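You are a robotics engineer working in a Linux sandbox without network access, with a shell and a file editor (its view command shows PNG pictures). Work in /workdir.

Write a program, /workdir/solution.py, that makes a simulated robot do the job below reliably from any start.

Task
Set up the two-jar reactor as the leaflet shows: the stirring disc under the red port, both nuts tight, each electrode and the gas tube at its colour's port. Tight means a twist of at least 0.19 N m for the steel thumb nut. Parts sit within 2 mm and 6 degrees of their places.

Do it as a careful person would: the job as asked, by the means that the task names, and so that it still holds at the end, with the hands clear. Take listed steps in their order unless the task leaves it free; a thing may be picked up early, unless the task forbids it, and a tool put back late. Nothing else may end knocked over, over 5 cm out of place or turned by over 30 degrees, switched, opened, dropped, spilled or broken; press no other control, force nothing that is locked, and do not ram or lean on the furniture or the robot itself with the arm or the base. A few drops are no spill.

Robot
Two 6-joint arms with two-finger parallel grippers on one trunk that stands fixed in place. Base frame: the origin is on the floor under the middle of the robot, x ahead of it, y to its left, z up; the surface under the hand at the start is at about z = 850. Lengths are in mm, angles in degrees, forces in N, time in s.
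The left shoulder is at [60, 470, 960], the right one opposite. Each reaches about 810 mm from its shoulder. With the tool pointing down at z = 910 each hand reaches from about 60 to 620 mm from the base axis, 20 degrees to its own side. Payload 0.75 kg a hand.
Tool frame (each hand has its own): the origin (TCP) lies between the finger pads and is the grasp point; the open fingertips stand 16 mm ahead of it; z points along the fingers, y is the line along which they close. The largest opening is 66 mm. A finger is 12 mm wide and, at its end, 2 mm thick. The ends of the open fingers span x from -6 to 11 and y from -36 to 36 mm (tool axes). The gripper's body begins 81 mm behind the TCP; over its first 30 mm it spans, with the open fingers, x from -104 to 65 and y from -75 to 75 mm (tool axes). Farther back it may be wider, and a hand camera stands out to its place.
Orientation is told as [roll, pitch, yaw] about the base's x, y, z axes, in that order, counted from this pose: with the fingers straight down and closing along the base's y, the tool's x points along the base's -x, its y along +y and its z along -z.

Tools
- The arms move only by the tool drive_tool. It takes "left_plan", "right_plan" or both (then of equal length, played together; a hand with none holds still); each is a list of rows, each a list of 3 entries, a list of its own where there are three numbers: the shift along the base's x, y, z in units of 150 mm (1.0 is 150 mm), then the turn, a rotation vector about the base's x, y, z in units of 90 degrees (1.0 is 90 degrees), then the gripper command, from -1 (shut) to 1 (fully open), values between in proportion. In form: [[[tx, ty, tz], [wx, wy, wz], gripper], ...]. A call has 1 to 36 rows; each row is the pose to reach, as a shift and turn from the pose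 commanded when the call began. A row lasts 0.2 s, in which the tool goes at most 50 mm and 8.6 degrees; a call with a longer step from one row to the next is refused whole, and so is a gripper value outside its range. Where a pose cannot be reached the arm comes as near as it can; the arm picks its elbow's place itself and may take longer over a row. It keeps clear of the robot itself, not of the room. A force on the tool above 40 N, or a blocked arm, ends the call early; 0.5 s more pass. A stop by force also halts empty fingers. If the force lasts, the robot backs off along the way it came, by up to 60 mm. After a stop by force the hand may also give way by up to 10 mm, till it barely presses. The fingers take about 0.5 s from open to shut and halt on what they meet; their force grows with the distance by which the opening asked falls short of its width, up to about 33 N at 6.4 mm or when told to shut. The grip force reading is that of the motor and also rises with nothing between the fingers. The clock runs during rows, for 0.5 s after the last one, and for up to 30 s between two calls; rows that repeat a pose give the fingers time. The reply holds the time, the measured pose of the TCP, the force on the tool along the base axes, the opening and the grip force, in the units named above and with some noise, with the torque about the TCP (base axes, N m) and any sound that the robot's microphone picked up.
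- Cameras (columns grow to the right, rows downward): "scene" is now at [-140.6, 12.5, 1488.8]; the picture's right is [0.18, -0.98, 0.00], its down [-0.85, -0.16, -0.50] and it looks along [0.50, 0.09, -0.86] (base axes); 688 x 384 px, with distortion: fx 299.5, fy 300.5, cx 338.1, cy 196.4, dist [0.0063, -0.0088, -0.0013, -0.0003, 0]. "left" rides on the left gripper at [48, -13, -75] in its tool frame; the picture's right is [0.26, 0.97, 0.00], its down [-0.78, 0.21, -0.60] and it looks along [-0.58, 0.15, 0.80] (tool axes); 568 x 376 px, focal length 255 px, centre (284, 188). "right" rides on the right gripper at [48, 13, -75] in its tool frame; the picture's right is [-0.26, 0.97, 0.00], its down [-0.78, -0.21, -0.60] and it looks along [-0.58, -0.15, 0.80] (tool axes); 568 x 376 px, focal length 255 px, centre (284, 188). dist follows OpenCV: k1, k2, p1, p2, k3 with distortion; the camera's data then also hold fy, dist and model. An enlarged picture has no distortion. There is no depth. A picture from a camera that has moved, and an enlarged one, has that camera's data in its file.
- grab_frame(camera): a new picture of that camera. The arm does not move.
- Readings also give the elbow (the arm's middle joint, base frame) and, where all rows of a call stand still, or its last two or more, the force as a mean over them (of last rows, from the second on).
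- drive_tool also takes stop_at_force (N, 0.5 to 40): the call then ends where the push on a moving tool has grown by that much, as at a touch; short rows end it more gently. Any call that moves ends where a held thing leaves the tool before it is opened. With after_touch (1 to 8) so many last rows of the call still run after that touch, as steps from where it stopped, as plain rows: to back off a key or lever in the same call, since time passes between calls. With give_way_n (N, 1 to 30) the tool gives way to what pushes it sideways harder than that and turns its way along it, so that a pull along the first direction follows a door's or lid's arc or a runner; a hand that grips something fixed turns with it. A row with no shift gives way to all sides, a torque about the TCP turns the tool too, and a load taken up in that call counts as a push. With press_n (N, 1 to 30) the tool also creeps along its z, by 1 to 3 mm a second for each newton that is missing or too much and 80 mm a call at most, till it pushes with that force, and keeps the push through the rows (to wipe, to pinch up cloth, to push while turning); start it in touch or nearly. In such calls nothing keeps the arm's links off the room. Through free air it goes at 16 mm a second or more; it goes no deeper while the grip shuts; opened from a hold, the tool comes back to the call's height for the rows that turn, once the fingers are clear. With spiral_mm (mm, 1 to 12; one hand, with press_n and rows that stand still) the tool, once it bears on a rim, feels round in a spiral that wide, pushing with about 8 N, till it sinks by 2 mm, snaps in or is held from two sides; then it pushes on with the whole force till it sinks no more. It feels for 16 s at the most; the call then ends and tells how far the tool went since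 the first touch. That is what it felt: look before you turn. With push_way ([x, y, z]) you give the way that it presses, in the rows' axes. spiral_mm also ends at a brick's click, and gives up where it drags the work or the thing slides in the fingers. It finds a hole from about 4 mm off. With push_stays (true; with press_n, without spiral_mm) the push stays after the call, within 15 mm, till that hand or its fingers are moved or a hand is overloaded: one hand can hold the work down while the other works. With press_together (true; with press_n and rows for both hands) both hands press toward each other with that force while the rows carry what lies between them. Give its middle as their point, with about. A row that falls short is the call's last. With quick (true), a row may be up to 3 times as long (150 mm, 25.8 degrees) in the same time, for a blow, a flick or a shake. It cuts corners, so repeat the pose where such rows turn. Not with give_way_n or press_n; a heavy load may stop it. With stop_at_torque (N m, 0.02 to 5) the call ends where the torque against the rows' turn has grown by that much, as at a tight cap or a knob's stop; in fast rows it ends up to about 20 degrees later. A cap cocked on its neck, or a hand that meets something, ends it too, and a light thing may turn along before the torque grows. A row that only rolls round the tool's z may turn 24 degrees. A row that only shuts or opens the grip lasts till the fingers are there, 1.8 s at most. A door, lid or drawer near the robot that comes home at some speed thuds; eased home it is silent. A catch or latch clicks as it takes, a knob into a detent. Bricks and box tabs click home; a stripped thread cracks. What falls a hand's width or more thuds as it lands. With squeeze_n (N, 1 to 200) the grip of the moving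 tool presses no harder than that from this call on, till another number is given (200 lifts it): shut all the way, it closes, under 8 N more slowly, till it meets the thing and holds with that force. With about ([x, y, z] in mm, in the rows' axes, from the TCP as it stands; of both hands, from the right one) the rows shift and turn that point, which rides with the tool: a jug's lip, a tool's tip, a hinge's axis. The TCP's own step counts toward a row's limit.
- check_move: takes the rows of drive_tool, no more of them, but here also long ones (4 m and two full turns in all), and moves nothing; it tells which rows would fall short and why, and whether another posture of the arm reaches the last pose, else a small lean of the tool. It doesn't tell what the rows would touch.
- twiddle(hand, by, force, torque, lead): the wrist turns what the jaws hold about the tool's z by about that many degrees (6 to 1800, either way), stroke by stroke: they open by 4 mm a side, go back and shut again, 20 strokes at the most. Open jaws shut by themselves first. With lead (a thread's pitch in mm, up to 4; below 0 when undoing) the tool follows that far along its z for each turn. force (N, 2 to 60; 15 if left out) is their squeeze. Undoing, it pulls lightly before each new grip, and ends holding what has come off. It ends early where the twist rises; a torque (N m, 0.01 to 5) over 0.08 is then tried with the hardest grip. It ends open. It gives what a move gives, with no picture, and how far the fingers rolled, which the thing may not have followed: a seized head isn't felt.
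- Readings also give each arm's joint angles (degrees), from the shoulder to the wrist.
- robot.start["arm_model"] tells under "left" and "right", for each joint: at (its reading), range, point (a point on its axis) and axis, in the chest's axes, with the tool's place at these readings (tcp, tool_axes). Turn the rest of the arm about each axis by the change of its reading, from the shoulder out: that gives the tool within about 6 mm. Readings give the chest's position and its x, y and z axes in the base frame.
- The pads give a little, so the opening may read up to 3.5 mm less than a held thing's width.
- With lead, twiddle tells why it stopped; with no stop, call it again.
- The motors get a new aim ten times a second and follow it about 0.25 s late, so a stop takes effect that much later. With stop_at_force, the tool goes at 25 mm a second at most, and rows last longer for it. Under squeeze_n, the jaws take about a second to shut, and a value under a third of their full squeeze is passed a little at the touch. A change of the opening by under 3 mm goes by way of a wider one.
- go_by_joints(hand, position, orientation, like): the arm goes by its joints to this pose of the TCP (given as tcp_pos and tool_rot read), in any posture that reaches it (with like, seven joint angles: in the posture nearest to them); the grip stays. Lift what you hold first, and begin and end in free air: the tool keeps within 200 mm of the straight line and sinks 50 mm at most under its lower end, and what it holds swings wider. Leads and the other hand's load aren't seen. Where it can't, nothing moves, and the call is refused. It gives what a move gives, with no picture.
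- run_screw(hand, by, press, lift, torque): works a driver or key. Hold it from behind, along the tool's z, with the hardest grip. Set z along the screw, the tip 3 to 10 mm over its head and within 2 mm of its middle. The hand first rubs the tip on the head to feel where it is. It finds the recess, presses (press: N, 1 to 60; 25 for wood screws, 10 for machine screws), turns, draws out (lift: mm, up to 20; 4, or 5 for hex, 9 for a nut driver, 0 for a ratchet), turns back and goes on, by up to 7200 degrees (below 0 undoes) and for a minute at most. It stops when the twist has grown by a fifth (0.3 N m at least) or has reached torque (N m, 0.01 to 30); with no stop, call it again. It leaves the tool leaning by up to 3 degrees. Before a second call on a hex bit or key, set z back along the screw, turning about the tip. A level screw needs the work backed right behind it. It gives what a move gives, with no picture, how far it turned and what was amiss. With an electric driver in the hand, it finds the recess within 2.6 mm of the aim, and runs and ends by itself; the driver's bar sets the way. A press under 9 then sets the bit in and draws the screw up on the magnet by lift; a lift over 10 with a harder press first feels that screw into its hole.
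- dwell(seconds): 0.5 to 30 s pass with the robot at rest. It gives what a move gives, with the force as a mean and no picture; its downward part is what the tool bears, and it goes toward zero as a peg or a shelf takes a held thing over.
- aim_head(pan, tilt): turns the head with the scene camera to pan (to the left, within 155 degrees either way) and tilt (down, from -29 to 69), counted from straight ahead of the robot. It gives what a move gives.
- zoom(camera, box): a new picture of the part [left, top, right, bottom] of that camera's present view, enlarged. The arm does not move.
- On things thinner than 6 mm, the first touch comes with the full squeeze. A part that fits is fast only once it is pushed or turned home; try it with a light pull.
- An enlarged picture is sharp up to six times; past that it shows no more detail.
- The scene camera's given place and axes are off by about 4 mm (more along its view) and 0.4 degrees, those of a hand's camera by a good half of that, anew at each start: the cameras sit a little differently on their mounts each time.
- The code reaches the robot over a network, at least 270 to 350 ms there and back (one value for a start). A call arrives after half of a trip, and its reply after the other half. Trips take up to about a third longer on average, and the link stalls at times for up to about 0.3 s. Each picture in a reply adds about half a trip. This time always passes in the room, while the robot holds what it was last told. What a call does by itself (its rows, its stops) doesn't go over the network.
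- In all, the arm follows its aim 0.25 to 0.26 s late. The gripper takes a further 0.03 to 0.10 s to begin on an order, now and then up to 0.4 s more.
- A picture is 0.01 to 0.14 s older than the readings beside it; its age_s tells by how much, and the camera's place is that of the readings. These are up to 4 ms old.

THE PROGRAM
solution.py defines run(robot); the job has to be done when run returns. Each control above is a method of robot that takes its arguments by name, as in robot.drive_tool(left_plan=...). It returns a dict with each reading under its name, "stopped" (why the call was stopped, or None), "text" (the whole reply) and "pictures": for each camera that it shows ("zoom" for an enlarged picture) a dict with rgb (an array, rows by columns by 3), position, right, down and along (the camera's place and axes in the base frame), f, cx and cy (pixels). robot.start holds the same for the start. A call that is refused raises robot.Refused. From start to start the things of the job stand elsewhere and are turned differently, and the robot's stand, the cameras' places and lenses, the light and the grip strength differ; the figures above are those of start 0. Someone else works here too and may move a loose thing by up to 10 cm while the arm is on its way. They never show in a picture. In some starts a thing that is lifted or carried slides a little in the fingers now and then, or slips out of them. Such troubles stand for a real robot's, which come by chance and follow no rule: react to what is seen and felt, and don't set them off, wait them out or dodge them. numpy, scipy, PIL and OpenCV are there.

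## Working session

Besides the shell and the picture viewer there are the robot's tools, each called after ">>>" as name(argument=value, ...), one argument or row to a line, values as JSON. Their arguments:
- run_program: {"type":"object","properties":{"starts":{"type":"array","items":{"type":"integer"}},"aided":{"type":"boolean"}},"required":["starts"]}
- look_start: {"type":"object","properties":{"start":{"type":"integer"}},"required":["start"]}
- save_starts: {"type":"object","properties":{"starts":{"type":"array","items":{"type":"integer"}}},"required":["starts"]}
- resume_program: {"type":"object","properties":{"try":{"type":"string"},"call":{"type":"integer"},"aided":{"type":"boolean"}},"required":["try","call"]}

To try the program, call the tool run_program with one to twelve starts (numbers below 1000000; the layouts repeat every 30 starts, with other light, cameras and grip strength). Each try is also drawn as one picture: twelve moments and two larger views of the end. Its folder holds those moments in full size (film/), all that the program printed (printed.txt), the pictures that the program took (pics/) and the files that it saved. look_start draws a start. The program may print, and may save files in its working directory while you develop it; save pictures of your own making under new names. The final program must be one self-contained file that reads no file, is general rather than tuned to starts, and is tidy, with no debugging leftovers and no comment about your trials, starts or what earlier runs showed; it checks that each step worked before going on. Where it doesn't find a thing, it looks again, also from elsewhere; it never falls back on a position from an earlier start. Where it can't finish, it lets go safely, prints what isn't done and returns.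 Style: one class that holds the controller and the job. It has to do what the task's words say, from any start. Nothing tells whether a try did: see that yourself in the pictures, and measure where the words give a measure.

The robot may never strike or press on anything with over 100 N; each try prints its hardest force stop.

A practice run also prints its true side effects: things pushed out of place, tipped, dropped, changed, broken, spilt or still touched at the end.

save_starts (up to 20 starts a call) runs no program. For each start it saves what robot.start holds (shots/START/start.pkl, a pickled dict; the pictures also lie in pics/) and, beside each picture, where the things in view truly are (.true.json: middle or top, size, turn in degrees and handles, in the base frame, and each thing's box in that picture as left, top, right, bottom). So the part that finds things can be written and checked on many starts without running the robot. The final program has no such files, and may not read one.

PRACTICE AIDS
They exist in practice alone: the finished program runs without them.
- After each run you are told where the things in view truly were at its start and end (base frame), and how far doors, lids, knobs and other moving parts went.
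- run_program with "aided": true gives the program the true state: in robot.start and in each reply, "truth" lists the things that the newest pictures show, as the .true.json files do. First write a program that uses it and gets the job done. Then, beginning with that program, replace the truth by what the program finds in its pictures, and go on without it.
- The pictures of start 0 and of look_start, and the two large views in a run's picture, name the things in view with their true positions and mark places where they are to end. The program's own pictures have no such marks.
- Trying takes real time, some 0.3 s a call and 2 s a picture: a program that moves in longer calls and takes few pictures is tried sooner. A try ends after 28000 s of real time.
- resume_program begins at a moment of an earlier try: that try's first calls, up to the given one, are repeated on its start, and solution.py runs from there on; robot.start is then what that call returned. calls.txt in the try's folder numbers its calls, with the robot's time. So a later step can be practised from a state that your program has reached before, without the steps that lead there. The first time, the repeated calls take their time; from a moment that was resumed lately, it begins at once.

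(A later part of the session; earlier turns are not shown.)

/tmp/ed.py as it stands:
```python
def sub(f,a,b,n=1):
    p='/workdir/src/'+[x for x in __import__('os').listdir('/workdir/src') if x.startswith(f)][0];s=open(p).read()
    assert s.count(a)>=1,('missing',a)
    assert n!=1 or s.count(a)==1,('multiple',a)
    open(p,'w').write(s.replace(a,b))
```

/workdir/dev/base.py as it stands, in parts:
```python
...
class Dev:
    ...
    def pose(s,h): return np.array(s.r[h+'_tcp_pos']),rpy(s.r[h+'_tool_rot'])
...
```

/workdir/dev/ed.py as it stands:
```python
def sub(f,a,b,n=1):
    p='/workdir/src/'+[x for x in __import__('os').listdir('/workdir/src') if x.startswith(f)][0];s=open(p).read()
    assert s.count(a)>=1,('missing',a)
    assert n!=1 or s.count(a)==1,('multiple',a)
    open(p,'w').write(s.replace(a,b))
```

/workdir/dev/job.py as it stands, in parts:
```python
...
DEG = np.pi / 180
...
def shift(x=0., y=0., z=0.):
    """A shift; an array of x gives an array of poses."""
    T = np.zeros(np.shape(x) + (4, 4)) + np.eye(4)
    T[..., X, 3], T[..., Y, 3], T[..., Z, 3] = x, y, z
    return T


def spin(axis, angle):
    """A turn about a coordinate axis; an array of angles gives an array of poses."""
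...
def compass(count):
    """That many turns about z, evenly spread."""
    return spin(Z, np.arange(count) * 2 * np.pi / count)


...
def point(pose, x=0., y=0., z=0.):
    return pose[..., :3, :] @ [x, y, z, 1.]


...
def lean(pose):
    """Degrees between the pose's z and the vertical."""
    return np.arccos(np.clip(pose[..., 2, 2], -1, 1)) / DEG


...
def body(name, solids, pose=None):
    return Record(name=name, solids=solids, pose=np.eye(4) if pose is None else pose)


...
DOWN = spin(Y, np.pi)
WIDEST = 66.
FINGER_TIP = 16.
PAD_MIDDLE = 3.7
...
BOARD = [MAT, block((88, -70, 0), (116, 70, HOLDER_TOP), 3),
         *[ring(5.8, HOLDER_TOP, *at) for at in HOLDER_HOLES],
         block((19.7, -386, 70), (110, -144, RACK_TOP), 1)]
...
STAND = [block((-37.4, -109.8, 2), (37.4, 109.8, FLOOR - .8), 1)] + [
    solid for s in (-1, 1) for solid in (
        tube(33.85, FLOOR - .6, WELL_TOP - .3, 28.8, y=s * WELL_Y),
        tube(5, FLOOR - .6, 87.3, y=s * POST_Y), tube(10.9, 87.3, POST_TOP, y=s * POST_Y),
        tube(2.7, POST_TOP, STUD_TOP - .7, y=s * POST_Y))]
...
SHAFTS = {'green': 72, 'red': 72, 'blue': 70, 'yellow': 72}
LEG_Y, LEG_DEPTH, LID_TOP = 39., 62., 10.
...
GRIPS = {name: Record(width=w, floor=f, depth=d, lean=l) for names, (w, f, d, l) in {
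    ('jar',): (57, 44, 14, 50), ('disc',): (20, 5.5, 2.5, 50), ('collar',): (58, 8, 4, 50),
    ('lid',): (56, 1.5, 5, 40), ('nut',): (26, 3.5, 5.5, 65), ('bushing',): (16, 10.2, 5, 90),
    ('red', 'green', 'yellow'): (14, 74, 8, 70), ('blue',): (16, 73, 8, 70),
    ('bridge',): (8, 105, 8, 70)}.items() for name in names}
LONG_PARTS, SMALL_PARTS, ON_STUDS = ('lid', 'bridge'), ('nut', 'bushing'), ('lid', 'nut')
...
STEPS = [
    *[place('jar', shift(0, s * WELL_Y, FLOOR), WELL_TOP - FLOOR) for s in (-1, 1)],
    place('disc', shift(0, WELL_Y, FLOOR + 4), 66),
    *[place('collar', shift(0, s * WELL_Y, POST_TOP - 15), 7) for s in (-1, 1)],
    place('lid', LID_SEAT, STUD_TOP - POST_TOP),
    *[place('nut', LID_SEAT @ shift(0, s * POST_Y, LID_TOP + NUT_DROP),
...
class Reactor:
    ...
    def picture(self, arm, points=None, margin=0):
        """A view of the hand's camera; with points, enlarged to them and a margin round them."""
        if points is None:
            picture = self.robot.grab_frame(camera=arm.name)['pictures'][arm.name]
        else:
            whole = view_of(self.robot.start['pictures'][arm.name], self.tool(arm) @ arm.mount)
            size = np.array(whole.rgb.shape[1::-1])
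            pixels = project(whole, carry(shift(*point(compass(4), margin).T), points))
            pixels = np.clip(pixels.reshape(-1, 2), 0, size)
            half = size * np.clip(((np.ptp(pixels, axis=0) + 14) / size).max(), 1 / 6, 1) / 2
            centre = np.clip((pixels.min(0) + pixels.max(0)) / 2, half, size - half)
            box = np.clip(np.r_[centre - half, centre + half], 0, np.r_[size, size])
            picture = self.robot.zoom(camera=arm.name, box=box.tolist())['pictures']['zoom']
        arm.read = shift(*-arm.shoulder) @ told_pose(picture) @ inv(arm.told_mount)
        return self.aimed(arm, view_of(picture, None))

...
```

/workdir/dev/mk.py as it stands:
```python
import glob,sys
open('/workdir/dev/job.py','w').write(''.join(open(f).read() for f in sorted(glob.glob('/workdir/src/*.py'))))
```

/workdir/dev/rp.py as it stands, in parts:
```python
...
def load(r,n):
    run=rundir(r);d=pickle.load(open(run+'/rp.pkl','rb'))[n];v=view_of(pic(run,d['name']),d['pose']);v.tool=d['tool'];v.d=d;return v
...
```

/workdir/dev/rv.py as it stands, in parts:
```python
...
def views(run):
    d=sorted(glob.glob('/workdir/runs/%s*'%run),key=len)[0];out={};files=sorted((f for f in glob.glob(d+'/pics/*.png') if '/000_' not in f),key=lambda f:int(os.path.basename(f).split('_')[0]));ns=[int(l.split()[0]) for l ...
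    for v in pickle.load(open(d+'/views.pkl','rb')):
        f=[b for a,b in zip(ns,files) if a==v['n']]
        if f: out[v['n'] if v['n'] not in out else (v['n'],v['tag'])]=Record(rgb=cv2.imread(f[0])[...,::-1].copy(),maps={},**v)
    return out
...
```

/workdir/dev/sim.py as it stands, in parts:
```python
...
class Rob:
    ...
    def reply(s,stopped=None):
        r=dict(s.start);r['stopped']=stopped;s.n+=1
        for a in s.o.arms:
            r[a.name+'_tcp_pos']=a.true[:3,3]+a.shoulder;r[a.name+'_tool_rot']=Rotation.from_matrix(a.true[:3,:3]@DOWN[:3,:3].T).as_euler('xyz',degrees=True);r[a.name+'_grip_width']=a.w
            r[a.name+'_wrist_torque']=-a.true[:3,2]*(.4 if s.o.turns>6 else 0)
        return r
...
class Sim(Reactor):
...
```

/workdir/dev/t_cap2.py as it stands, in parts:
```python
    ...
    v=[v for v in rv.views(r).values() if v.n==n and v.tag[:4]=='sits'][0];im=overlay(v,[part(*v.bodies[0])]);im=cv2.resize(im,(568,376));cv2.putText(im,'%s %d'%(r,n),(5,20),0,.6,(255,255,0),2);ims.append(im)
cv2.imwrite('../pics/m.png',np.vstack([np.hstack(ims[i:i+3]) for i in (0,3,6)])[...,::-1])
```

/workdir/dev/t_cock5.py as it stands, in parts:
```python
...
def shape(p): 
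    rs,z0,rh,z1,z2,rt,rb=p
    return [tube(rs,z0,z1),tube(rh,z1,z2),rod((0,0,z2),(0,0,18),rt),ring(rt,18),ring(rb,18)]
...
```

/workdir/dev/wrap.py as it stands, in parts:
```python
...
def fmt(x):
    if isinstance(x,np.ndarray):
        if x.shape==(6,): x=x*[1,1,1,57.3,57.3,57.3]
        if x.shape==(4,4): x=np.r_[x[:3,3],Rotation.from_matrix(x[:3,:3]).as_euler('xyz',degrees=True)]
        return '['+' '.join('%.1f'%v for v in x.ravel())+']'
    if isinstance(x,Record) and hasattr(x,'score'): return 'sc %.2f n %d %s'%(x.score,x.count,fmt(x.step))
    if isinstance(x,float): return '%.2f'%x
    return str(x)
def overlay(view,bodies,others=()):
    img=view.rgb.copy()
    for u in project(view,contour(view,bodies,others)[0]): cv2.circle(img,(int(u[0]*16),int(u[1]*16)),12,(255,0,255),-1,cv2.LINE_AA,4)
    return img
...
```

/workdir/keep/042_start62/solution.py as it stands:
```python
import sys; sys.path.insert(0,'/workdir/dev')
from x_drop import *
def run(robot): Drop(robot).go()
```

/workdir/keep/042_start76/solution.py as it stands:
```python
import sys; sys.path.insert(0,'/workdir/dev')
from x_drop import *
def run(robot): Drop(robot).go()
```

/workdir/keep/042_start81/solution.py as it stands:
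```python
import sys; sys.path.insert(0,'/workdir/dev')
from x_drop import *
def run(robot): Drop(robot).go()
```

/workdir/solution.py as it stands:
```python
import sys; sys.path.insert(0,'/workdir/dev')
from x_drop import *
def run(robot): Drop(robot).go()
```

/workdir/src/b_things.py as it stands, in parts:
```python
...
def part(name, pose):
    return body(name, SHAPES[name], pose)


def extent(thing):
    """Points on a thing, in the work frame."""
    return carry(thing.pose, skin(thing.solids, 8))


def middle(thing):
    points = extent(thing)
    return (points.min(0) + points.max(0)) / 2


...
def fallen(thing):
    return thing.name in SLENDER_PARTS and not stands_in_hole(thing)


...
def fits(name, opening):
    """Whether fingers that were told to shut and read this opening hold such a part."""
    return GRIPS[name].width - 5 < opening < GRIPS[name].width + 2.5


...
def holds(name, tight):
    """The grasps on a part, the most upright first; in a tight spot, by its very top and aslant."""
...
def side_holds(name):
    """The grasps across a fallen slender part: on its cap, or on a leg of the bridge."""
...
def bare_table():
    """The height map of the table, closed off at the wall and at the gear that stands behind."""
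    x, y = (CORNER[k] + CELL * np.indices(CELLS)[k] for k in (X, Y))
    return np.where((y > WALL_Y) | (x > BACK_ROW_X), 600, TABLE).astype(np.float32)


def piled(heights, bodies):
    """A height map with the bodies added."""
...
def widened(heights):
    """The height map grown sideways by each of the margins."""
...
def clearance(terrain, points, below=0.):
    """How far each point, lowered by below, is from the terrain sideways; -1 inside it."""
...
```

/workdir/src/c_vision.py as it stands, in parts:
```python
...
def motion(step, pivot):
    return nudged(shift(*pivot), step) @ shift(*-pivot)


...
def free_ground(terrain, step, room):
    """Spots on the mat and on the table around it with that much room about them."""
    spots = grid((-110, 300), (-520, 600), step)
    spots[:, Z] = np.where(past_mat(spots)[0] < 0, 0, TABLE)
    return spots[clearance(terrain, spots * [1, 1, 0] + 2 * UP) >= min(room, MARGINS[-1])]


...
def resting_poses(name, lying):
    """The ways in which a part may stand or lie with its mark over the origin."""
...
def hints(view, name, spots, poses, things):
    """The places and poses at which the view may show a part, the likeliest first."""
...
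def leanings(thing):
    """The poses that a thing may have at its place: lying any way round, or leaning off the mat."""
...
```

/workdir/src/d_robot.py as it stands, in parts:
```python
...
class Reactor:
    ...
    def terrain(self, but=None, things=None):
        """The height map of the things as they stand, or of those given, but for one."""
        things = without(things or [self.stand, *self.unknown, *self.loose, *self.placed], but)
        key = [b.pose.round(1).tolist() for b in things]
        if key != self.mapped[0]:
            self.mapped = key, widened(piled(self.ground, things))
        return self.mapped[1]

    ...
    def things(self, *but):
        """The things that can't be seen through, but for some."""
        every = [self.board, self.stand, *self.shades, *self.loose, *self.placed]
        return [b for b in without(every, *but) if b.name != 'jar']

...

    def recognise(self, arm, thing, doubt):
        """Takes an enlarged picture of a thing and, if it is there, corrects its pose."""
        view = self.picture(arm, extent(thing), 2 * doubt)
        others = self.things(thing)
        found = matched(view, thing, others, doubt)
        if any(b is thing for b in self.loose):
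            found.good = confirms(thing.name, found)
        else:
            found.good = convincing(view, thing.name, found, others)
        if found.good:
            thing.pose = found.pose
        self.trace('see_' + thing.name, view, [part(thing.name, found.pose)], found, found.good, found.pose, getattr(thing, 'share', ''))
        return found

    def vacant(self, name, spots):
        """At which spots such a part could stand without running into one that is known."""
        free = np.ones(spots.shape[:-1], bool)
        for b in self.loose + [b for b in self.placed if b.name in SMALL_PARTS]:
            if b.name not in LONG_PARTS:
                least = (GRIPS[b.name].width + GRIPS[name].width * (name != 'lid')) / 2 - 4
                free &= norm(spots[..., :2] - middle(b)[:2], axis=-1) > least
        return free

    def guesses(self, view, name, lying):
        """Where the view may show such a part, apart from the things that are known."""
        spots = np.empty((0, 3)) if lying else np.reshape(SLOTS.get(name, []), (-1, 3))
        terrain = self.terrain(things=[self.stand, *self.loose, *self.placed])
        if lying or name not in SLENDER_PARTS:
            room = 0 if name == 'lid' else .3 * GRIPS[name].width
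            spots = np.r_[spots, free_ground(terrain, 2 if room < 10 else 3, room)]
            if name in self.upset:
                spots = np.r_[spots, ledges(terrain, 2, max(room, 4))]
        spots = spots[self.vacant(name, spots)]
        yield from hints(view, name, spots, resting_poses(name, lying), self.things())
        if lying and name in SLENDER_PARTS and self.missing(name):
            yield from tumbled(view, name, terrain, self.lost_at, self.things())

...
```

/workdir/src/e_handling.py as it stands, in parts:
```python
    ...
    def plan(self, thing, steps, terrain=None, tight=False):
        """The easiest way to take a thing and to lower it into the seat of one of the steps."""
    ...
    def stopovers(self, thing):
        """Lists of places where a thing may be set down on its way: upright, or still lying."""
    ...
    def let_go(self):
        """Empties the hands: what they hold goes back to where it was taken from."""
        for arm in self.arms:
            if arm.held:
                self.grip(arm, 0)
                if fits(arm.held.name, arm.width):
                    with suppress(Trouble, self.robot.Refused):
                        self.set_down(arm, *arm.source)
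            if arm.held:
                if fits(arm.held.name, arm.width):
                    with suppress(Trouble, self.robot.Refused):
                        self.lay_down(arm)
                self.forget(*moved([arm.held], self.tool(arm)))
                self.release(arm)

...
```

```bash
cd /workdir/dev; cat t_fallen.py; for s in 62 76 81 86; do echo == $s; grep -a -A14 "DROP collar" ../keep/042_start$s/log.txt | grep -av " look \| stand \| slid " | cut -c1-170 | head -12;  grep -a "see_collar" ../keep/042_start$s/log.txt | awk '{print $1,$5,$7,$14,$15,$16,$17,$18,$19}' | tr '\n' ';' | cut -c1-1500; echo; done; nproc
```

```text
"""Plans for fallen slender parts."""
from sim import *
rng=np.random.default_rng(1)
for i in map(int,sys.argv[1:]):
    s=Sim(i);s.plans=[];print('==',i,s.org)
    for name in ('bridge',):
        k=[t.name for t in STEPS].index(name);s.todo=[copy(t) for t in STEPS[k:]];s.placed=[part(t.name,t.seat) for t in STEPS[:k]];out=[]
        base=[b for b in [part(*x) for x in pickle.load(open('db.pkl','rb'))[i][1]] if b.name in [t.name for t in STEPS[k+1:]]]
        for j in range(5):
            s.loose=list(base);T=s.terrain()
            while 1:
                P=resting_poses(name,True);pose=shift(rng.uniform(-90,100),rng.uniform(-200,150))@P[rng.integers(len(P))]
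                if j==0 and name=='bridge': pose=pickle.load(open('/tmp/g.pkl','rb'));break
                if clearance(T,extent(part(name,pose)),-3).min()>=0 and middle(part(name,pose))[0]>-85: break
            th=part(name,pose);s.loose.append(th);w=s.plan(th,s.todo[:1]);d=s.detour(th,s.todo[0]) if w.cost>AWKWARD else w;tt=s.plan(th,s.todo[:1],None,True) if min(w.cost,d.cost)==np.inf else w
            out.append('(%d,%d,h%d):%.0f/%.0f/%.0f'%(*point(pose,*LOOKS[name].mark)[:2],np.arctan2(pose[1,2],pose[0,2])/DEG,w.cost,d.cost,tt.cost))
        print(name,*out,flush=True)
== 62
371 660s DROP collar [-62.8 -2.6 114.4 1.2 -2.8 59.4]
373 664s trouble the collar slipped out of the fingers
373 664s truth [('jar', '[0.0 -52.0 49.0]', 0), ('collar', '[-62.0 -3.0 12.0]', 11), ('jar', '[0.0 52.0 49.0]', 0), ('collar', '[0.0 -53.0 84.0]', 0), ('disc', '[0.0 53.0
378 674s truth [('collar', '[-62.0 -3.0 12.0]', 11), ('collar', '[0.0 -53.0 84.0]', 0)]
378 674s checkpoint
380 684s truth [('sealing collar', '[-62.0 -3.0 12.0]', 11, 152.0), ('sealing collar', '[0.0 -53.0 84.0]', 0, 141.0)]
383 687s see_collar sc 0.34 n 177 [7.2 -0.4 0.3 0.2 0.2 -0.0] False [-14.9 -48.4 92.3 0.2 0.2 -0.0] 0.62
383 687s truth [('sealing collar', '[-62.0 -3.0 12.0]', 11, 152.0), ('sealing collar', '[0.0 -53.0 84.0]', 0, 141.0)]
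386 691s see_collar sc 0.25 n 177 [0.5 -3.0 0.1 0.1 0.0 0.0] False [-5.5 -35.0 92.1 0.1 0.0 0.0] 0.44
386 691s truth [('sealing collar', '[-62.0 -3.0 12.0]', 11, 152.0), ('sealing collar', '[0.0 -53.0 84.0]', 0, 141.0)]
8 0.88 176 True [46.6 292.9 -0.0 -0.2 0.1;9 0.86 105 True [-45.7 307.7 0.1 -0.2 0.1;326 0.77 176 True [45.9 292.3 -0.0 -0.4 0.1;328 0.71 175 True [45.6 292.2 -0.1 -0.4 0.2;360 0.86 175 True [-45.9 307.3 -0.0 -0.3 0.1;362 0.80 175 True [-45.8 307.1 -0.2 -0.3 0.3;383 0.34 177 False [-14.9 -48.4 92.3 0.2 0.2;386 0.25 177 False [-5.5 -35.0 92.1 0.1 0.0;400 0.30 176 False [-3.7 -31.6 92.0 0.1 0.0;401 0.23 178 False [-64.9 56.1 -0.0 0.0 0.0;410 0.19 176 False [-7.3 -93.0 113.0 0.1 0.0;

== 76
373 627s DROP collar [-54.6 -4.6 99.0 2.6 -2.7 44.9]
375 630s trouble the collar slipped out of the fingers
375 630s truth [('jar', '[0.0 -52.0 49.0]', 0), ('collar', '[-54.0 -5.0 16.0]', 22), ('jar', '[0.0 52.0 49.0]', 0), ('collar', '[0.0 -52.0 84.0]', 0), ('disc', '[134.0 -1
380 639s truth [('collar', '[-54.0 -5.0 16.0]', 22), ('collar', '[0.0 -52.0 84.0]', 0)]
380 639s checkpoint
383 649s see_collar sc 0.53 n 167 [5.6 1.2 0.0 0.0 0.0 0.2] True [-53.4 -2.8 0.0 0.0 0.0 0.2] 0.59
383 649s truth [('sealing collar', '[-54.0 -5.0 16.0]', 22, -110.0), ('sealing collar', '[0.0 -52.0 84.0]', 0, -66.0)]
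383 649s plan collar left -10 1.84 [-53.4 -2.8 0.0 0.0 0.0 0.2] [0.0 52.0 77.0 0.0 0.0 -90.0] 0
387 659s see_collar sc 0.34 n 158 [-4.5 -2.8 -0.0 0.0 -0.0 0.0] False [-57.8 -5.7 -0.0 0.0 -0.0 0.3] 0.59
390 662s see_collar sc 0.42 n 150 [-2.0 -2.0 -0.0 -0.0 -0.0 -0.0] True [-55.4 -4.8 -0.0 -0.0 -0.0 0.2] 0.59
22 0.90 178 True [88.6 331.7 0.0 -0.0 0.1;23 0.90 177 True [83.3 452.1 -5.9 -0.2 0.1;318 0.82 176 True [88.5 331.3 -0.0 -0.1 0.2;320 0.80 175 True [88.4 331.2 -0.0 -0.1 0.3;365 0.85 176 True [83.1 451.1 -6.1 -0.3 0.2;367 0.83 175 True [82.9 451.1 -6.1 -0.3 0.3;383 0.53 167 True [-53.4 -2.8 0.0 0.0 0.0;387 0.34 158 False [-57.8 -5.7 -0.0 0.0 -0.0;390 0.42 150 True [-55.4 -4.8 -0.0 -0.0 -0.0;392 0.28 155 False [-55.2 -5.0 0.0 -0.0 -0.0;395 0.29 158 False [-58.0 -6.1 -0.0 -0.0 -0.0;398 0.36 149 False [-55.4 -5.6 -0.0 -0.0 -0.0;404 0.61 137 True [-54.9 -4.5 0.0 -0.0 0.1;408 0.27 151 False [-57.8 -5.5 0.0 -0.0 0.0;411 0.39 150 False [-55.3 -6.5 -0.0 -0.0 0.0;

== 81
300 534s DROP collar [137.8 281.5 150.4 1.2 -0.2 13.9]
302 537s trouble the collar slipped out of the fingers
302 537s truth [('jar', '[0.0 -52.0 49.0]', 0), ('collar', '[1.0 -52.0 84.0]', 0), ('jar', '[0.0 52.0 49.0]', 0), ('collar', '[131.0 282.0 21.0]', 41), ('disc', '[0.0 52.
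307 544s truth [('collar', '[1.0 -52.0 84.0]', 0), ('collar', '[131.0 282.0 21.0]', 41)]
307 544s checkpoint
309 554s truth [('sealing collar', '[1.0 -52.0 84.0]', 0, 67.0), ('sealing collar', '[131.0 282.0 21.0]', 41, 137.0)]
312 562s truth [('sealing collar', '[1.0 -52.0 84.0]', 0, 67.0), ('sealing collar', '[131.0 282.0 21.0]', 41, 137.0)]
314 564s truth [('sealing collar', '[1.0 -52.0 84.0]', 0, 67.0), ('sealing collar', '[131.0 282.0 21.0]', 41, 137.0)]
317 574s truth [('sealing collar', '[1.0 -52.0 84.0]', 0, 67.0), ('sealing collar', '[131.0 282.0 21.0]', 41, 137.0)]
8 0.82 177 True [-55.8 294.7 0.0 -0.2 -0.0;57 0.91 178 True [119.7 429.4 -6.1 -0.0 0.0;251 0.77 177 True [-56.0 294.5 -0.2 -0.4 0.1;253 0.76 176 True [-55.9 294.3 -0.1 -0.5 0.1;289 0.84 175 True [120.0 429.4 -6.4 -0.1 0.1;291 0.84 175 True [119.7 429.3 -6.5 -0.1 0.2;331 0.31 176 False [-4.9 25.7 83.9 0.0 0.0;332 0.32 175 False [-3.2 -33.5 92.2 0.0 -0.0;

== 86
264 430s DROP collar [118.5 240.9 134.2 0.8 -0.2 12.0]
266 433s trouble the collar slipped out of the fingers
266 433s truth [('jar', '[0.0 -52.0 49.0]', 0), ('collar', '[0.0 -52.0 84.0]', 0), ('jar', '[0.0 52.0 49.0]', 0), ('collar', '[116.0 240.0 12.0]', 10), ('disc', '[8.0 43.
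271 441s truth [('collar', '[0.0 -52.0 84.0]', 0), ('collar', '[116.0 240.0 12.0]', 10)]
271 441s checkpoint
274 452s see_collar sc 0.66 n 171 [4.8 -2.6 0.0 0.0 0.0 -0.1] True [116.8 239.4 0.0 0.0 0.0 -0.1] 0.75
274 452s truth [('sealing collar', '[0.0 -52.0 84.0]', 0, -149.0), ('sealing collar', '[116.0 240.0 12.0]', 10, -130.0)]
274 452s plan collar left -5 0.44 [116.8 239.4 0.0 0.0 0.0 -0.1] [0.0 52.0 77.0 0.0 0.0 -60.0] 0
277 457s see_collar sc 0.37 n 150 [-0.5 0.7 -0.1 0.0 -0.0 -0.0] False [116.2 240.1 -0.1 0.0 -0.0 -0.1] 0.75
280 460s see_collar sc 0.52 n 152 [-0.8 0.5 0.1 -0.0 -0.0 -0.0] True [116.0 239.9 0.1 0.0 -0.0 -0.1] 0.75
8 0.86 176 True [-27.9 275.7 -0.0 -0.2 -0.0;28 0.91 155 True [118.6 346.8 -0.0 -0.1 0.1;223 0.81 177 True [-27.8 275.3 -0.1 -0.2 0.2;225 0.75 176 True [-27.7 275.2 -0.0 -0.2 0.3;256 0.83 176 True [118.6 346.4 -0.1 -0.1 0.2;258 0.82 174 True [118.4 346.2 0.0 -0.1 0.3;274 0.66 171 True [116.8 239.4 0.0 0.0 0.0;277 0.37 150 False [116.2 240.1 -0.1 0.0 -0.0;280 0.52 152 True [116.0 239.9 0.1 0.0 -0.0;282 0.34 152 False [115.9 240.9 0.3 -0.0 0.0;325 0.87 148 True [118.1 240.3 -0.0 -0.1 0.2;327 0.79 147 True [117.9 240.3 -0.2 -0.1 0.5;

2
```

```bash
cd /workdir/dev; cat > p2.py <<'E'
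from ed import sub
sub('c','''def matched(view, thing, others, doubt):
    """The best fit of a resting thing to a close view, no farther off than about doubt."""
    options = []
    for guess in (part(thing.name, pose) for pose in leanings(thing)):
''','''def propped(thing):
    """The poses of a collar that has fallen at this place and leans on something."""
    if thing.name != 'collar' or lean(thing.pose) > 8:
        return []
    return [motion(np.r_[0, 0, 25 * np.sin(tilt), tilt * axis], middle(thing)) @ thing.pose
            for tilt in (14 * DEG, 32 * DEG) for axis in point(compass(8), 1)]


def matched(view, thing, others, doubt, upset=False):
    """The best fit of a resting thing to a close view, no farther off than about doubt."""
    options = []
    for guess in (part(thing.name, pose) for pose in [*leanings(thing)] + propped(thing) * upset):
''')
sub('d','''found = matched(view, thing, others, doubt)''','''found = matched(view, thing, others, doubt, thing.name in self.upset)''')
sub('d','''[b for b in self.placed if b.name in SMALL_PARTS]:''','''[b for b in self.placed if b.name in (name, *SMALL_PARTS)]:''')
E
python3 p2.py; python3 mk.py; cat > t_col.py <<'E'
from wrap import *
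import glob
def view(run,n,tag):
    d='/workdir/runs/'+run;files=sorted((f for f in glob.glob(d+'/pics/*.png') if '/000_' not in f),key=lambda f:int(os.path.basename(f).split('_')[0]));ns=[int(l.split()[0]) for l in open(d+'/calls.log') if l.split()[2] in('zoom','grab_frame')]
    for v in pickle.load(open(d+'/views.pkl','rb')):
        if v['n']==n and v['tag']==tag: return Record(rgb=cv2.imread(files[ns.index(n)])[...,::-1].copy(),maps={},**v)
st=body('stand',STAND);oth=[body('board',BOARD),st];ims=[]
T=widened(piled(bare_table(),oth))
for r,n in (('76',383),('76',387),('86',274),('86',277),('62',401)):
    v=view('042_start'+r,n,'see_collar');t=time.time();f=matched(v,part(*v.bodies[0]),oth,3,True);print(r,n,fmt(f),fmt(middle(part('collar',f.pose))),lean(f.pose),time.time()-t)
    ims.append(cv2.resize(overlay(v,[part('collar',f.pose)],oth),(568,376)))
for r,n in (('62',380),('81',309),('81',312),('81',314)):
    v=view('042_start'+r,n,'look')
    if v is None: ims.append(ims[0]*0);continue
    g=hints(v,'collar',free_ground(T,3,17),resting_poses('collar',False),oth);F=[matched(v,b,oth,3,True) for b in g]
    print(r,n,[(fmt(b.pose[:3,3]),'%.2f'%b.share,'%.2f'%f.score,'%.0f'%lean(f.pose)) for b,f in zip(g,F)])
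    ims.append(overlay(v,[part('collar',f.pose) for f in F]+oth))
cv2.imwrite('../pics/m.png',np.vstack([np.hstack(ims[i:i+3]) for i in (0,3,6)])[...,::-1])
E
time timeout 100 python3 t_col.py
```

```text
76 383 sc 0.88 n 177 [-0.1 -1.5 0.9 0.3 -6.4 -0.0] [-54.7 -4.3 15.3] 20.36196285710685 1.4572477340698242
76 387 sc 0.71 n 176 [3.6 0.5 0.9 -0.0 -6.5 0.0] [-55.5 -5.2 15.3] 20.56762962495727 1.437697410583496
86 274 sc 0.87 n 178 [0.3 1.3 -1.0 1.8 2.2 0.1] [116.3 240.6 13.0] 11.965129522944943 1.2610301971435547
86 277 sc 0.68 n 176 [0.7 0.6 -1.1 1.0 1.3 0.0] [116.1 240.6 12.8] 12.777327797830534 1.5022213459014893
62 401 sc 0.26 n 177 [0.1 2.4 -0.2 1.6 0.2 0.1] [-65.5 57.9 13.9] 15.077747765679652 1.6189932823181152
62 380 [('[-62.0 -4.0 0.0]', '0.72', '0.81', '14')]
81 309 [('[133.0 287.0 -6.0]', '0.78', '0.75', '35')]
81 312 [('[133.0 281.0 -6.0]', '0.73', '0.85', '33'), ('[166.0 86.0 -6.0]', '0.31', '0.45', '16')]
81 314 [('[130.0 275.0 -6.0]', '0.56', '0.55', '32'), ('[163.0 218.0 -6.0]', '0.35', '0.35', '15')]
real	0m14.394s
user	0m24.054s
sys	0m0.314s
```

View /workdir/pics/m.png

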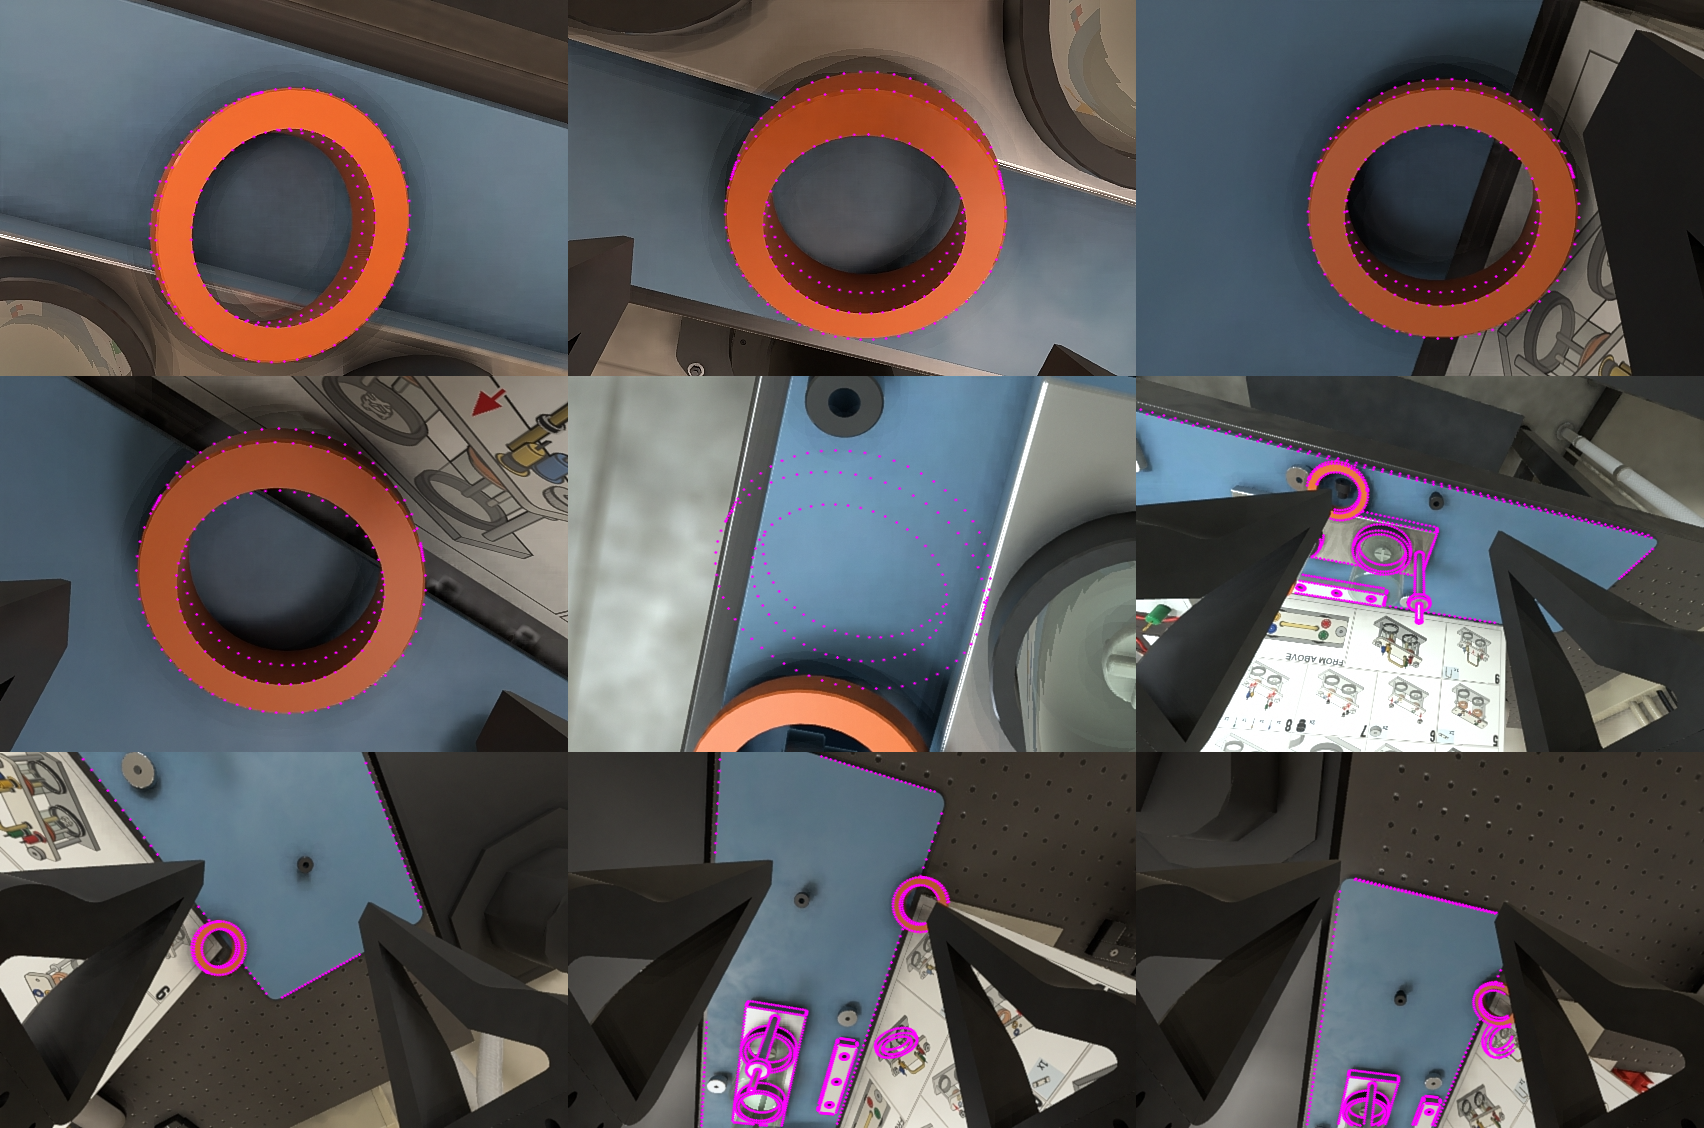

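```bash
cd /workdir/dev; cat > p3.py <<'E'
from ed import sub
sub('d','''        free = np.ones(spots.shape[:-1], bool)
        for b in self.loose + [b for b in self.placed if b.name in (name, *SMALL_PARTS)]:
            if b.name not in LONG_PARTS:
''','''        free = np.ones(spots.shape[:-1], bool)
        for b in self.loose + [b for b in self.placed if b.name in (name, *SMALL_PARTS)]:
            if b.name == name if self.may_lean(name) else b.name not in LONG_PARTS:
''')
sub('d','''    def recognise(self, arm, thing, doubt):''','''    def may_lean(self, name):
        """Whether such a part may have fallen so that it lies propped up on other things."""
        return name == 'collar' and name in self.upset

    def recognise(self, arm, thing, doubt):''')
sub('d','doubt, thing.name in self.upset)','doubt, self.may_lean(thing.name))')
sub('d','''room = 0 if name == 'lid' else .3''','''room = 0 if name == 'lid' or self.may_lean(name) else .3''')
sub('c','''    """The poses of a collar that has fallen at this place and leans on something."""
    if thing.name != 'collar' or lean(thing.pose) > 8:
        return []
''','''    """The poses of a collar that has fallen at this place and leans on something."""
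''')
sub('c','''def matched(view, thing, others, doubt, upset=False):''','''def matched(view, thing, others, doubt, may_lean=False):''')
sub('c','''    options = []
    for guess in (part(thing.name, pose) for pose in [*leanings(thing)] + propped(thing) * upset):
''','''    options, poses = [], list(leanings(thing))
    if may_lean and lean(thing.pose) < 8:
        poses += propped(thing)
    for guess in (part(thing.name, pose) for pose in poses):
''')
E
python3 p3.py; cp -r ../src ../src_bak9; cat > p4.py <<'E'
from ed import sub
sub('b','''def fits(name, opening):
    """Whether fingers that were told to shut and read this opening hold such a part."""
    return GRIPS[name].width - 5 < opening < GRIPS[name].width + 2.5
''','''def fits(girth, opening):
    """Whether fingers that were told to shut and read this opening hold something that thick."""
    return girth - 5 < opening < girth + 2.5
''')
sub('b','''                           sway=sway, cost=(tilt / 15) ** 2 + abs(sway) / 2 + 5 * tight)
''','''                           sway=sway, girth=g.width,
                           cost=(tilt / 15) ** 2 + abs(sway) / 2 + 5 * tight)
''')
sub('b','''on its cap, or on a leg of the bridge."""''','''on its cap or its shaft, or on a bridge's leg."""''')
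sub('b','''if bridge else [(0, 0, 82)]
    options = [Record(pose=(shift(*spot) @ spin(Z, roll * DEG) @ spin(Y, -way * tilt * DEG) @ DOWN
                            @ shift(-PAD_MIDDLE, 0, depth - FINGER_TIP)),
                      tilt=way * tilt, sway=0, cost=tilt / 10 + abs(roll) / 5 + 30 / depth - 6)
               for spot, roll, way, tilt, depth in product(
                   spots, (0, -15, 15) if bridge else (0,), (1, -1), range(20, 151, 10), (4, 2.5))]
''','''if bridge else [(0, 0, 82), (0, 0, 10)]
    options = []
    for spot, roll, way, tilt, depth in product(spots, (0, -15, 15) if bridge else (0,), (1, -1),
                                                range(20, 151, 10), (4, 2.5)):
        on_shaft = not bridge and spot[Z] < SHAFTS[name]
        pose = (shift(*spot) @ spin(Z, roll * DEG) @ spin(Y, -way * tilt * DEG) @ DOWN
                @ shift(-PAD_MIDDLE, 0, depth - FINGER_TIP))
        options.append(Record(pose=pose, tilt=way * tilt, sway=0,
                              girth=SHAFT_GIRTH if on_shaft else GRIPS[name].width,
                              cost=tilt / 10 + abs(roll) / 5 + 30 / depth - 6 + 25 * on_shaft))
''')
sub('b','''LEG_Y, LEG_DEPTH, LID_TOP = 39., 62., 10.''','''SHAFT_GIRTH, LEG_Y, LEG_DEPTH, LID_TOP = 6., 39., 62., 10.''')
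sub('e','''        opening = min(GRIPS[name].width + (7 if tight else 10), WIDEST)
        best = Record(cost=np.inf)
        for hold in side_holds(name) if fallen(thing) else holds(name, tight):
''','''        best = Record(cost=np.inf)
        for hold in side_holds(name) if fallen(thing) else holds(name, tight):
            opening = min(hold.girth + (7 if tight else 10), WIDEST)
''')
sub('e','if not fits(thing.name, arm.width):','if not fits(way.hold.girth, arm.width):')
sub('e','''arm.held, arm.sway = part(thing.name, held), abs(way.hold.sway)''','''arm.held, arm.sway, arm.girth = part(thing.name, held), abs(way.hold.sway), way.hold.girth''')
sub('e',"fits('nut', arm.width)","fits(GRIPS['nut'].width, arm.width)")
E
python3 p4.py; sed -i 's/fits(arm.held.name, arm.width)/fits(arm.girth, arm.width)/' ../src/d_robot.py ../src/e_handling.py; grep -n "fits(" ../src/*.py sim.py; python3 mk.py
cat > t_gap.py <<'E'
from sim import *
i=int(sys.argv[1]);rng=np.random.default_rng(i)
s=Sim(i);s.plans=[]
for name in ('green','red','blue','yellow')*2:
    k=[t.name for t in STEPS].index(name);s.todo=[copy(t) for t in STEPS[k:]];s.placed=[part(t.name,t.seat) for t in STEPS[:k]]
    s.loose=[b for b in [part(*x) for x in pickle.load(open('db.pkl','rb'))[i][1]] if b.name in [t.name for t in STEPS[k+1:]]];T=s.terrain()
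    while 1:
        P=resting_poses(name,True);pose=P[rng.integers(len(P))].copy();pose[:2,3]=rng.uniform(30,85),rng.uniform(-140,0)
        if clearance(T,extent(part(name,pose)),-3).min()>=0: break
    th=part(name,pose);s.loose.append(th);t=time.time();sp=s.stopovers(th)[-1];w=s.plan(th,sp,None,True)
    print(name,fmt(pose[:2,3]),fmt(point(pose,0,0,82)[:2]),'%.0f'%w.cost,(w.hold.girth,w.hold.tilt) if w.cost<np.inf else '','%.0fs'%(time.time()-t),flush=True)
E
export OMP_NUM_THREADS=1 OPENBLAS_NUM_THREADS=1; (timeout 60 python3 t_gap.py 3 > /tmp/g3.txt 2>&1 &) ; timeout 60 python3 t_gap.py 8; sleep 2; cat /tmp/g3.txt
```

```text
../src/b_things.py:196:def fits(girth, opening):
../src/d_robot.py:139:        if arm.held and not fits(arm.girth, arm.width):
../src/e_handling.py:133:        if not fits(way.hold.girth, arm.width):
../src/e_handling.py:552:                if stopped or borne > WANTED_TWIST or not fits(GRIPS['nut'].width, arm.width):
../src/e_handling.py:682:                if fits(arm.girth, arm.width):
../src/e_handling.py:686:                if fits(arm.girth, arm.width):
green [44.1 -114.1] [123.0 -136.7] 191 (6.0, -80) 0s
red [40.7 -26.1] [49.2 55.5] inf  1s
blue [42.3 -121.2] [117.2 -87.9] 61 (6.0, -60) 0s
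yellow [52.2 -71.6] [49.3 10.4] 148 (6.0, -80) 1s
green [41.9 -118.9] [-24.4 -167.1] 11 (14, -70) 0s
red [73.0 -3.6] [64.4 -85.1] 45 (14, -100) 1s
blue [65.1 -127.1] [-16.7 -132.8] 383 (6.0, 110) 1s
yellow [50.5 -25.1] [81.2 -101.1] 23 (14, 90) 0s
green [43.0 -27.8] [73.7 -103.9] 49 (14, 90) 0s
red [78.3 -125.7] [157.1 -148.3] 43 (14, 60) 0s
blue [63.7 -112.5] [55.1 -30.9] 70 (6.0, -90) 0s
yellow [71.1 -34.7] [90.9 -114.3] 84 (14, -100) 0s
green [41.8 -63.7] [116.7 -97.1] 61 (6.0, -70) 0s
red [57.2 -122.4] [-24.0 -133.9] 40 (14, -40) 1s
blue [51.7 -137.3] [-29.6 -125.8] inf  1s
yellow [49.1 -72.7] [115.5 -120.9] 96 (6.0, -70) 0s
```

```bash
cd /workdir/dev; python3 - <<'E'
from ed import sub
sub('e',"print('Mishap: %s.' % trouble)","print('Mishap at %.0f s: %s.' % (self.reply['time_s'], trouble))")
E
python3 mk.py; python3 fin.py; export OMP_NUM_THREADS=1 OPENBLAS_NUM_THREADS=1; (timeout 50 python3 sim.py 2 > /tmp/s2.txt 2>&1 &); timeout 50 python3 sim.py 7 | tail -4 | cut -c1-600; tail -4 /tmp/s2.txt | cut -c1-600; grep -n "trace\|checkpoint\|step_done\|\.share\|view.found\|open(" final.py; wc -l final.py; head -30 final.py; grep -n "self.reply = \|self.note(" final.py; df -h /workdir | tail -1
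```

```text
used once ['__init__', 'run']
unused in tool {'self'}
unused in rough_joints {'self'}
unused in check_hold {'self'}
unused in climb {'self'}
unused in find_fingers {'self'}
2362 lines
== 7 [285.0 110.0]
       ~~~~~~~~~~~~~~^^^^^^^^^^^^^^^^^^^^^^^^^^^^^^
  File "/workdir/dev/job.py", line 1555, in recognise
    found = matched(view, thing, others, doubt, self.may_lean(thing.name))
TypeError: <lambda>() takes 4 positional arguments but 5 were given
2362 final.py
"""Sets up the two-jar reactor.

Lengths are in mm, poses are 4 x 4 matrices. The work frame has its origin on the mat under the
middle of the stand, x away from the robot, y to the left and z up. The joint readings are off by
some degrees, so each arm is calibrated against the set-up board in every picture that it takes.
"""
from contextlib import suppress
from copy import copy
from functools import cache
from itertools import product
from types import SimpleNamespace as Record

import cv2
import numpy as np
from numpy.linalg import inv, norm
from scipy.spatial.transform import Rotation

cv2.setNumThreads(1)

DEG = np.pi / 180
X, Y, Z = 0, 1, 2
UP = np.array([0., 0., 1.])


# ---------------------------------------------------------------- poses

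def shift(x=0., y=0., z=0.):
    """A shift; an array of x gives an array of poses."""
    T = np.zeros(np.shape(x) + (4, 4)) + np.eye(4)
    T[..., X, 3], T[..., Y, 3], T[..., Z, 3] = x, y, z
1110:        self.reply = robot.start
1128:        self.note(robot.start)
1146:        self.reply = reply
1185:        self.note(self.robot.drive_tool(**{arm.name + '_plan': rows}, **options))
2096:            self.note(self.robot.go_by_joints(
/dev/vda        252G   26G   56G  32% /
Traceback (most recent call last):
  File "/workdir/dev/sim.py", line 81, in <module>
    try: s.work()
         ~~~~~~^^
  File "/workdir/dev/job.py", line 2376, in work
    self.persist(self.pull_out)
    ~~~~~~~~~~~~^^^^^^^^^^^^^^^
  File "/workdir/dev/job.py", line 2354, in persist
    return action(*arguments)
  File "/workdir/dev/sim.py", line 62, in pull_out
    def pull_out(s): s.wmin=0;super().pull_out()
                              ~~~~~~~~~~~~~~~~^^
  File "/workdir/dev/job.py", line 1847, in pull_out
    self.examine(way.arm, lid, way.tool)
    ~~~~~~~~~~~~^^^^^^^^^^^^^^^^^^^^^^^^
  File "/workdir/dev/job.py", line 1754, in examine
    if self.recognise(arm, thing, doubt + 3 * long).good:
       ~~~~~~~~~~~~~~^^^^^^^^^^^^^^^^^^^^^^^^^^^^^^
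  File "/workdir/dev/job.py", line 1555, in recognise
    found = matched(view, thing, others, doubt, self.may_lean(thing.name))
TypeError: <lambda>() takes 4 positional arguments but 5 were given
```

```bash
cd /workdir/dev; grep -n "matched" sim.py | cut -c1-200; sed -i -E 's/(matched *= *lambda [a-z_,]+):/\1,*_:/' sim.py; export OMP_NUM_THREADS=1 OPENBLAS_NUM_THREADS=1; (timeout 50 python3 sim.py 2 > /tmp/s2.txt 2>&1 &); timeout 50 python3 sim.py 7 2>&1 | tail -4 | cut -c1-700; sleep 1; tail -4 /tmp/s2.txt | cut -c1-700; cp final.py ../solution.py; cp final.py final_043.py; rm -rf ../src_bak10; cp -r ../src ../src_bak10
```

```text
7:job.matched=lambda view,thing,others,doubt:Record(**vars(perfect()),pose=thing.pose)
A nut is tightened with 0.40 N m.
A nut is tightened with 0.40 N m.
All steps of the leaflet are done.
pull2[-55.7 -322.9 27.6 180.0 25.0 180.0] pull2[-59.0 -206.7 27.7 180.0 25.0 180.0] nut:l-10/1 jar:l0/0 jar:l-10/0 dis:l0/0 col:l0/0 col:l-10/0 lid:l25/4 nut:l0/0 nut:l-5/0 bus:l5/0 bus:l-5/0 bus:l5/0 gre:l30/4 red:r-55/14 blu:r25/3 yel:r25/2 bri:r45/9 | calls 578 pics 158 t 1108 cpu 13
```

```bash
tail -3 /tmp/s2.txt | cut -c1-700; pgrep -af sim.py; cd /workdir; cmp solution.py dev/final.py && echo same
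```

```text
A nut is tightened with 0.40 N m.
All steps of the leaflet are done.
pull4[-28.9 -361.7 28.1 180.0 25.0 150.0] pull3[-36.1 -249.9 27.7 180.0 25.0 170.0] nut:r5/24 bus:r10/5 jar:l20/2 jar:l0/0 dis:l0/0 dis:l0/0 col:l25/2 col:l0/0 lid:r-20/4 nut:l-5/0 nut:r15/1 bus:l5/0 bus:l10/0 bus:r15/14 gre:r-40/20 red:r-40/8 blu:r20/1 yel:r15/1 bri:r35/6 | calls 615 pics 168 t 1215 cpu 16
same
```

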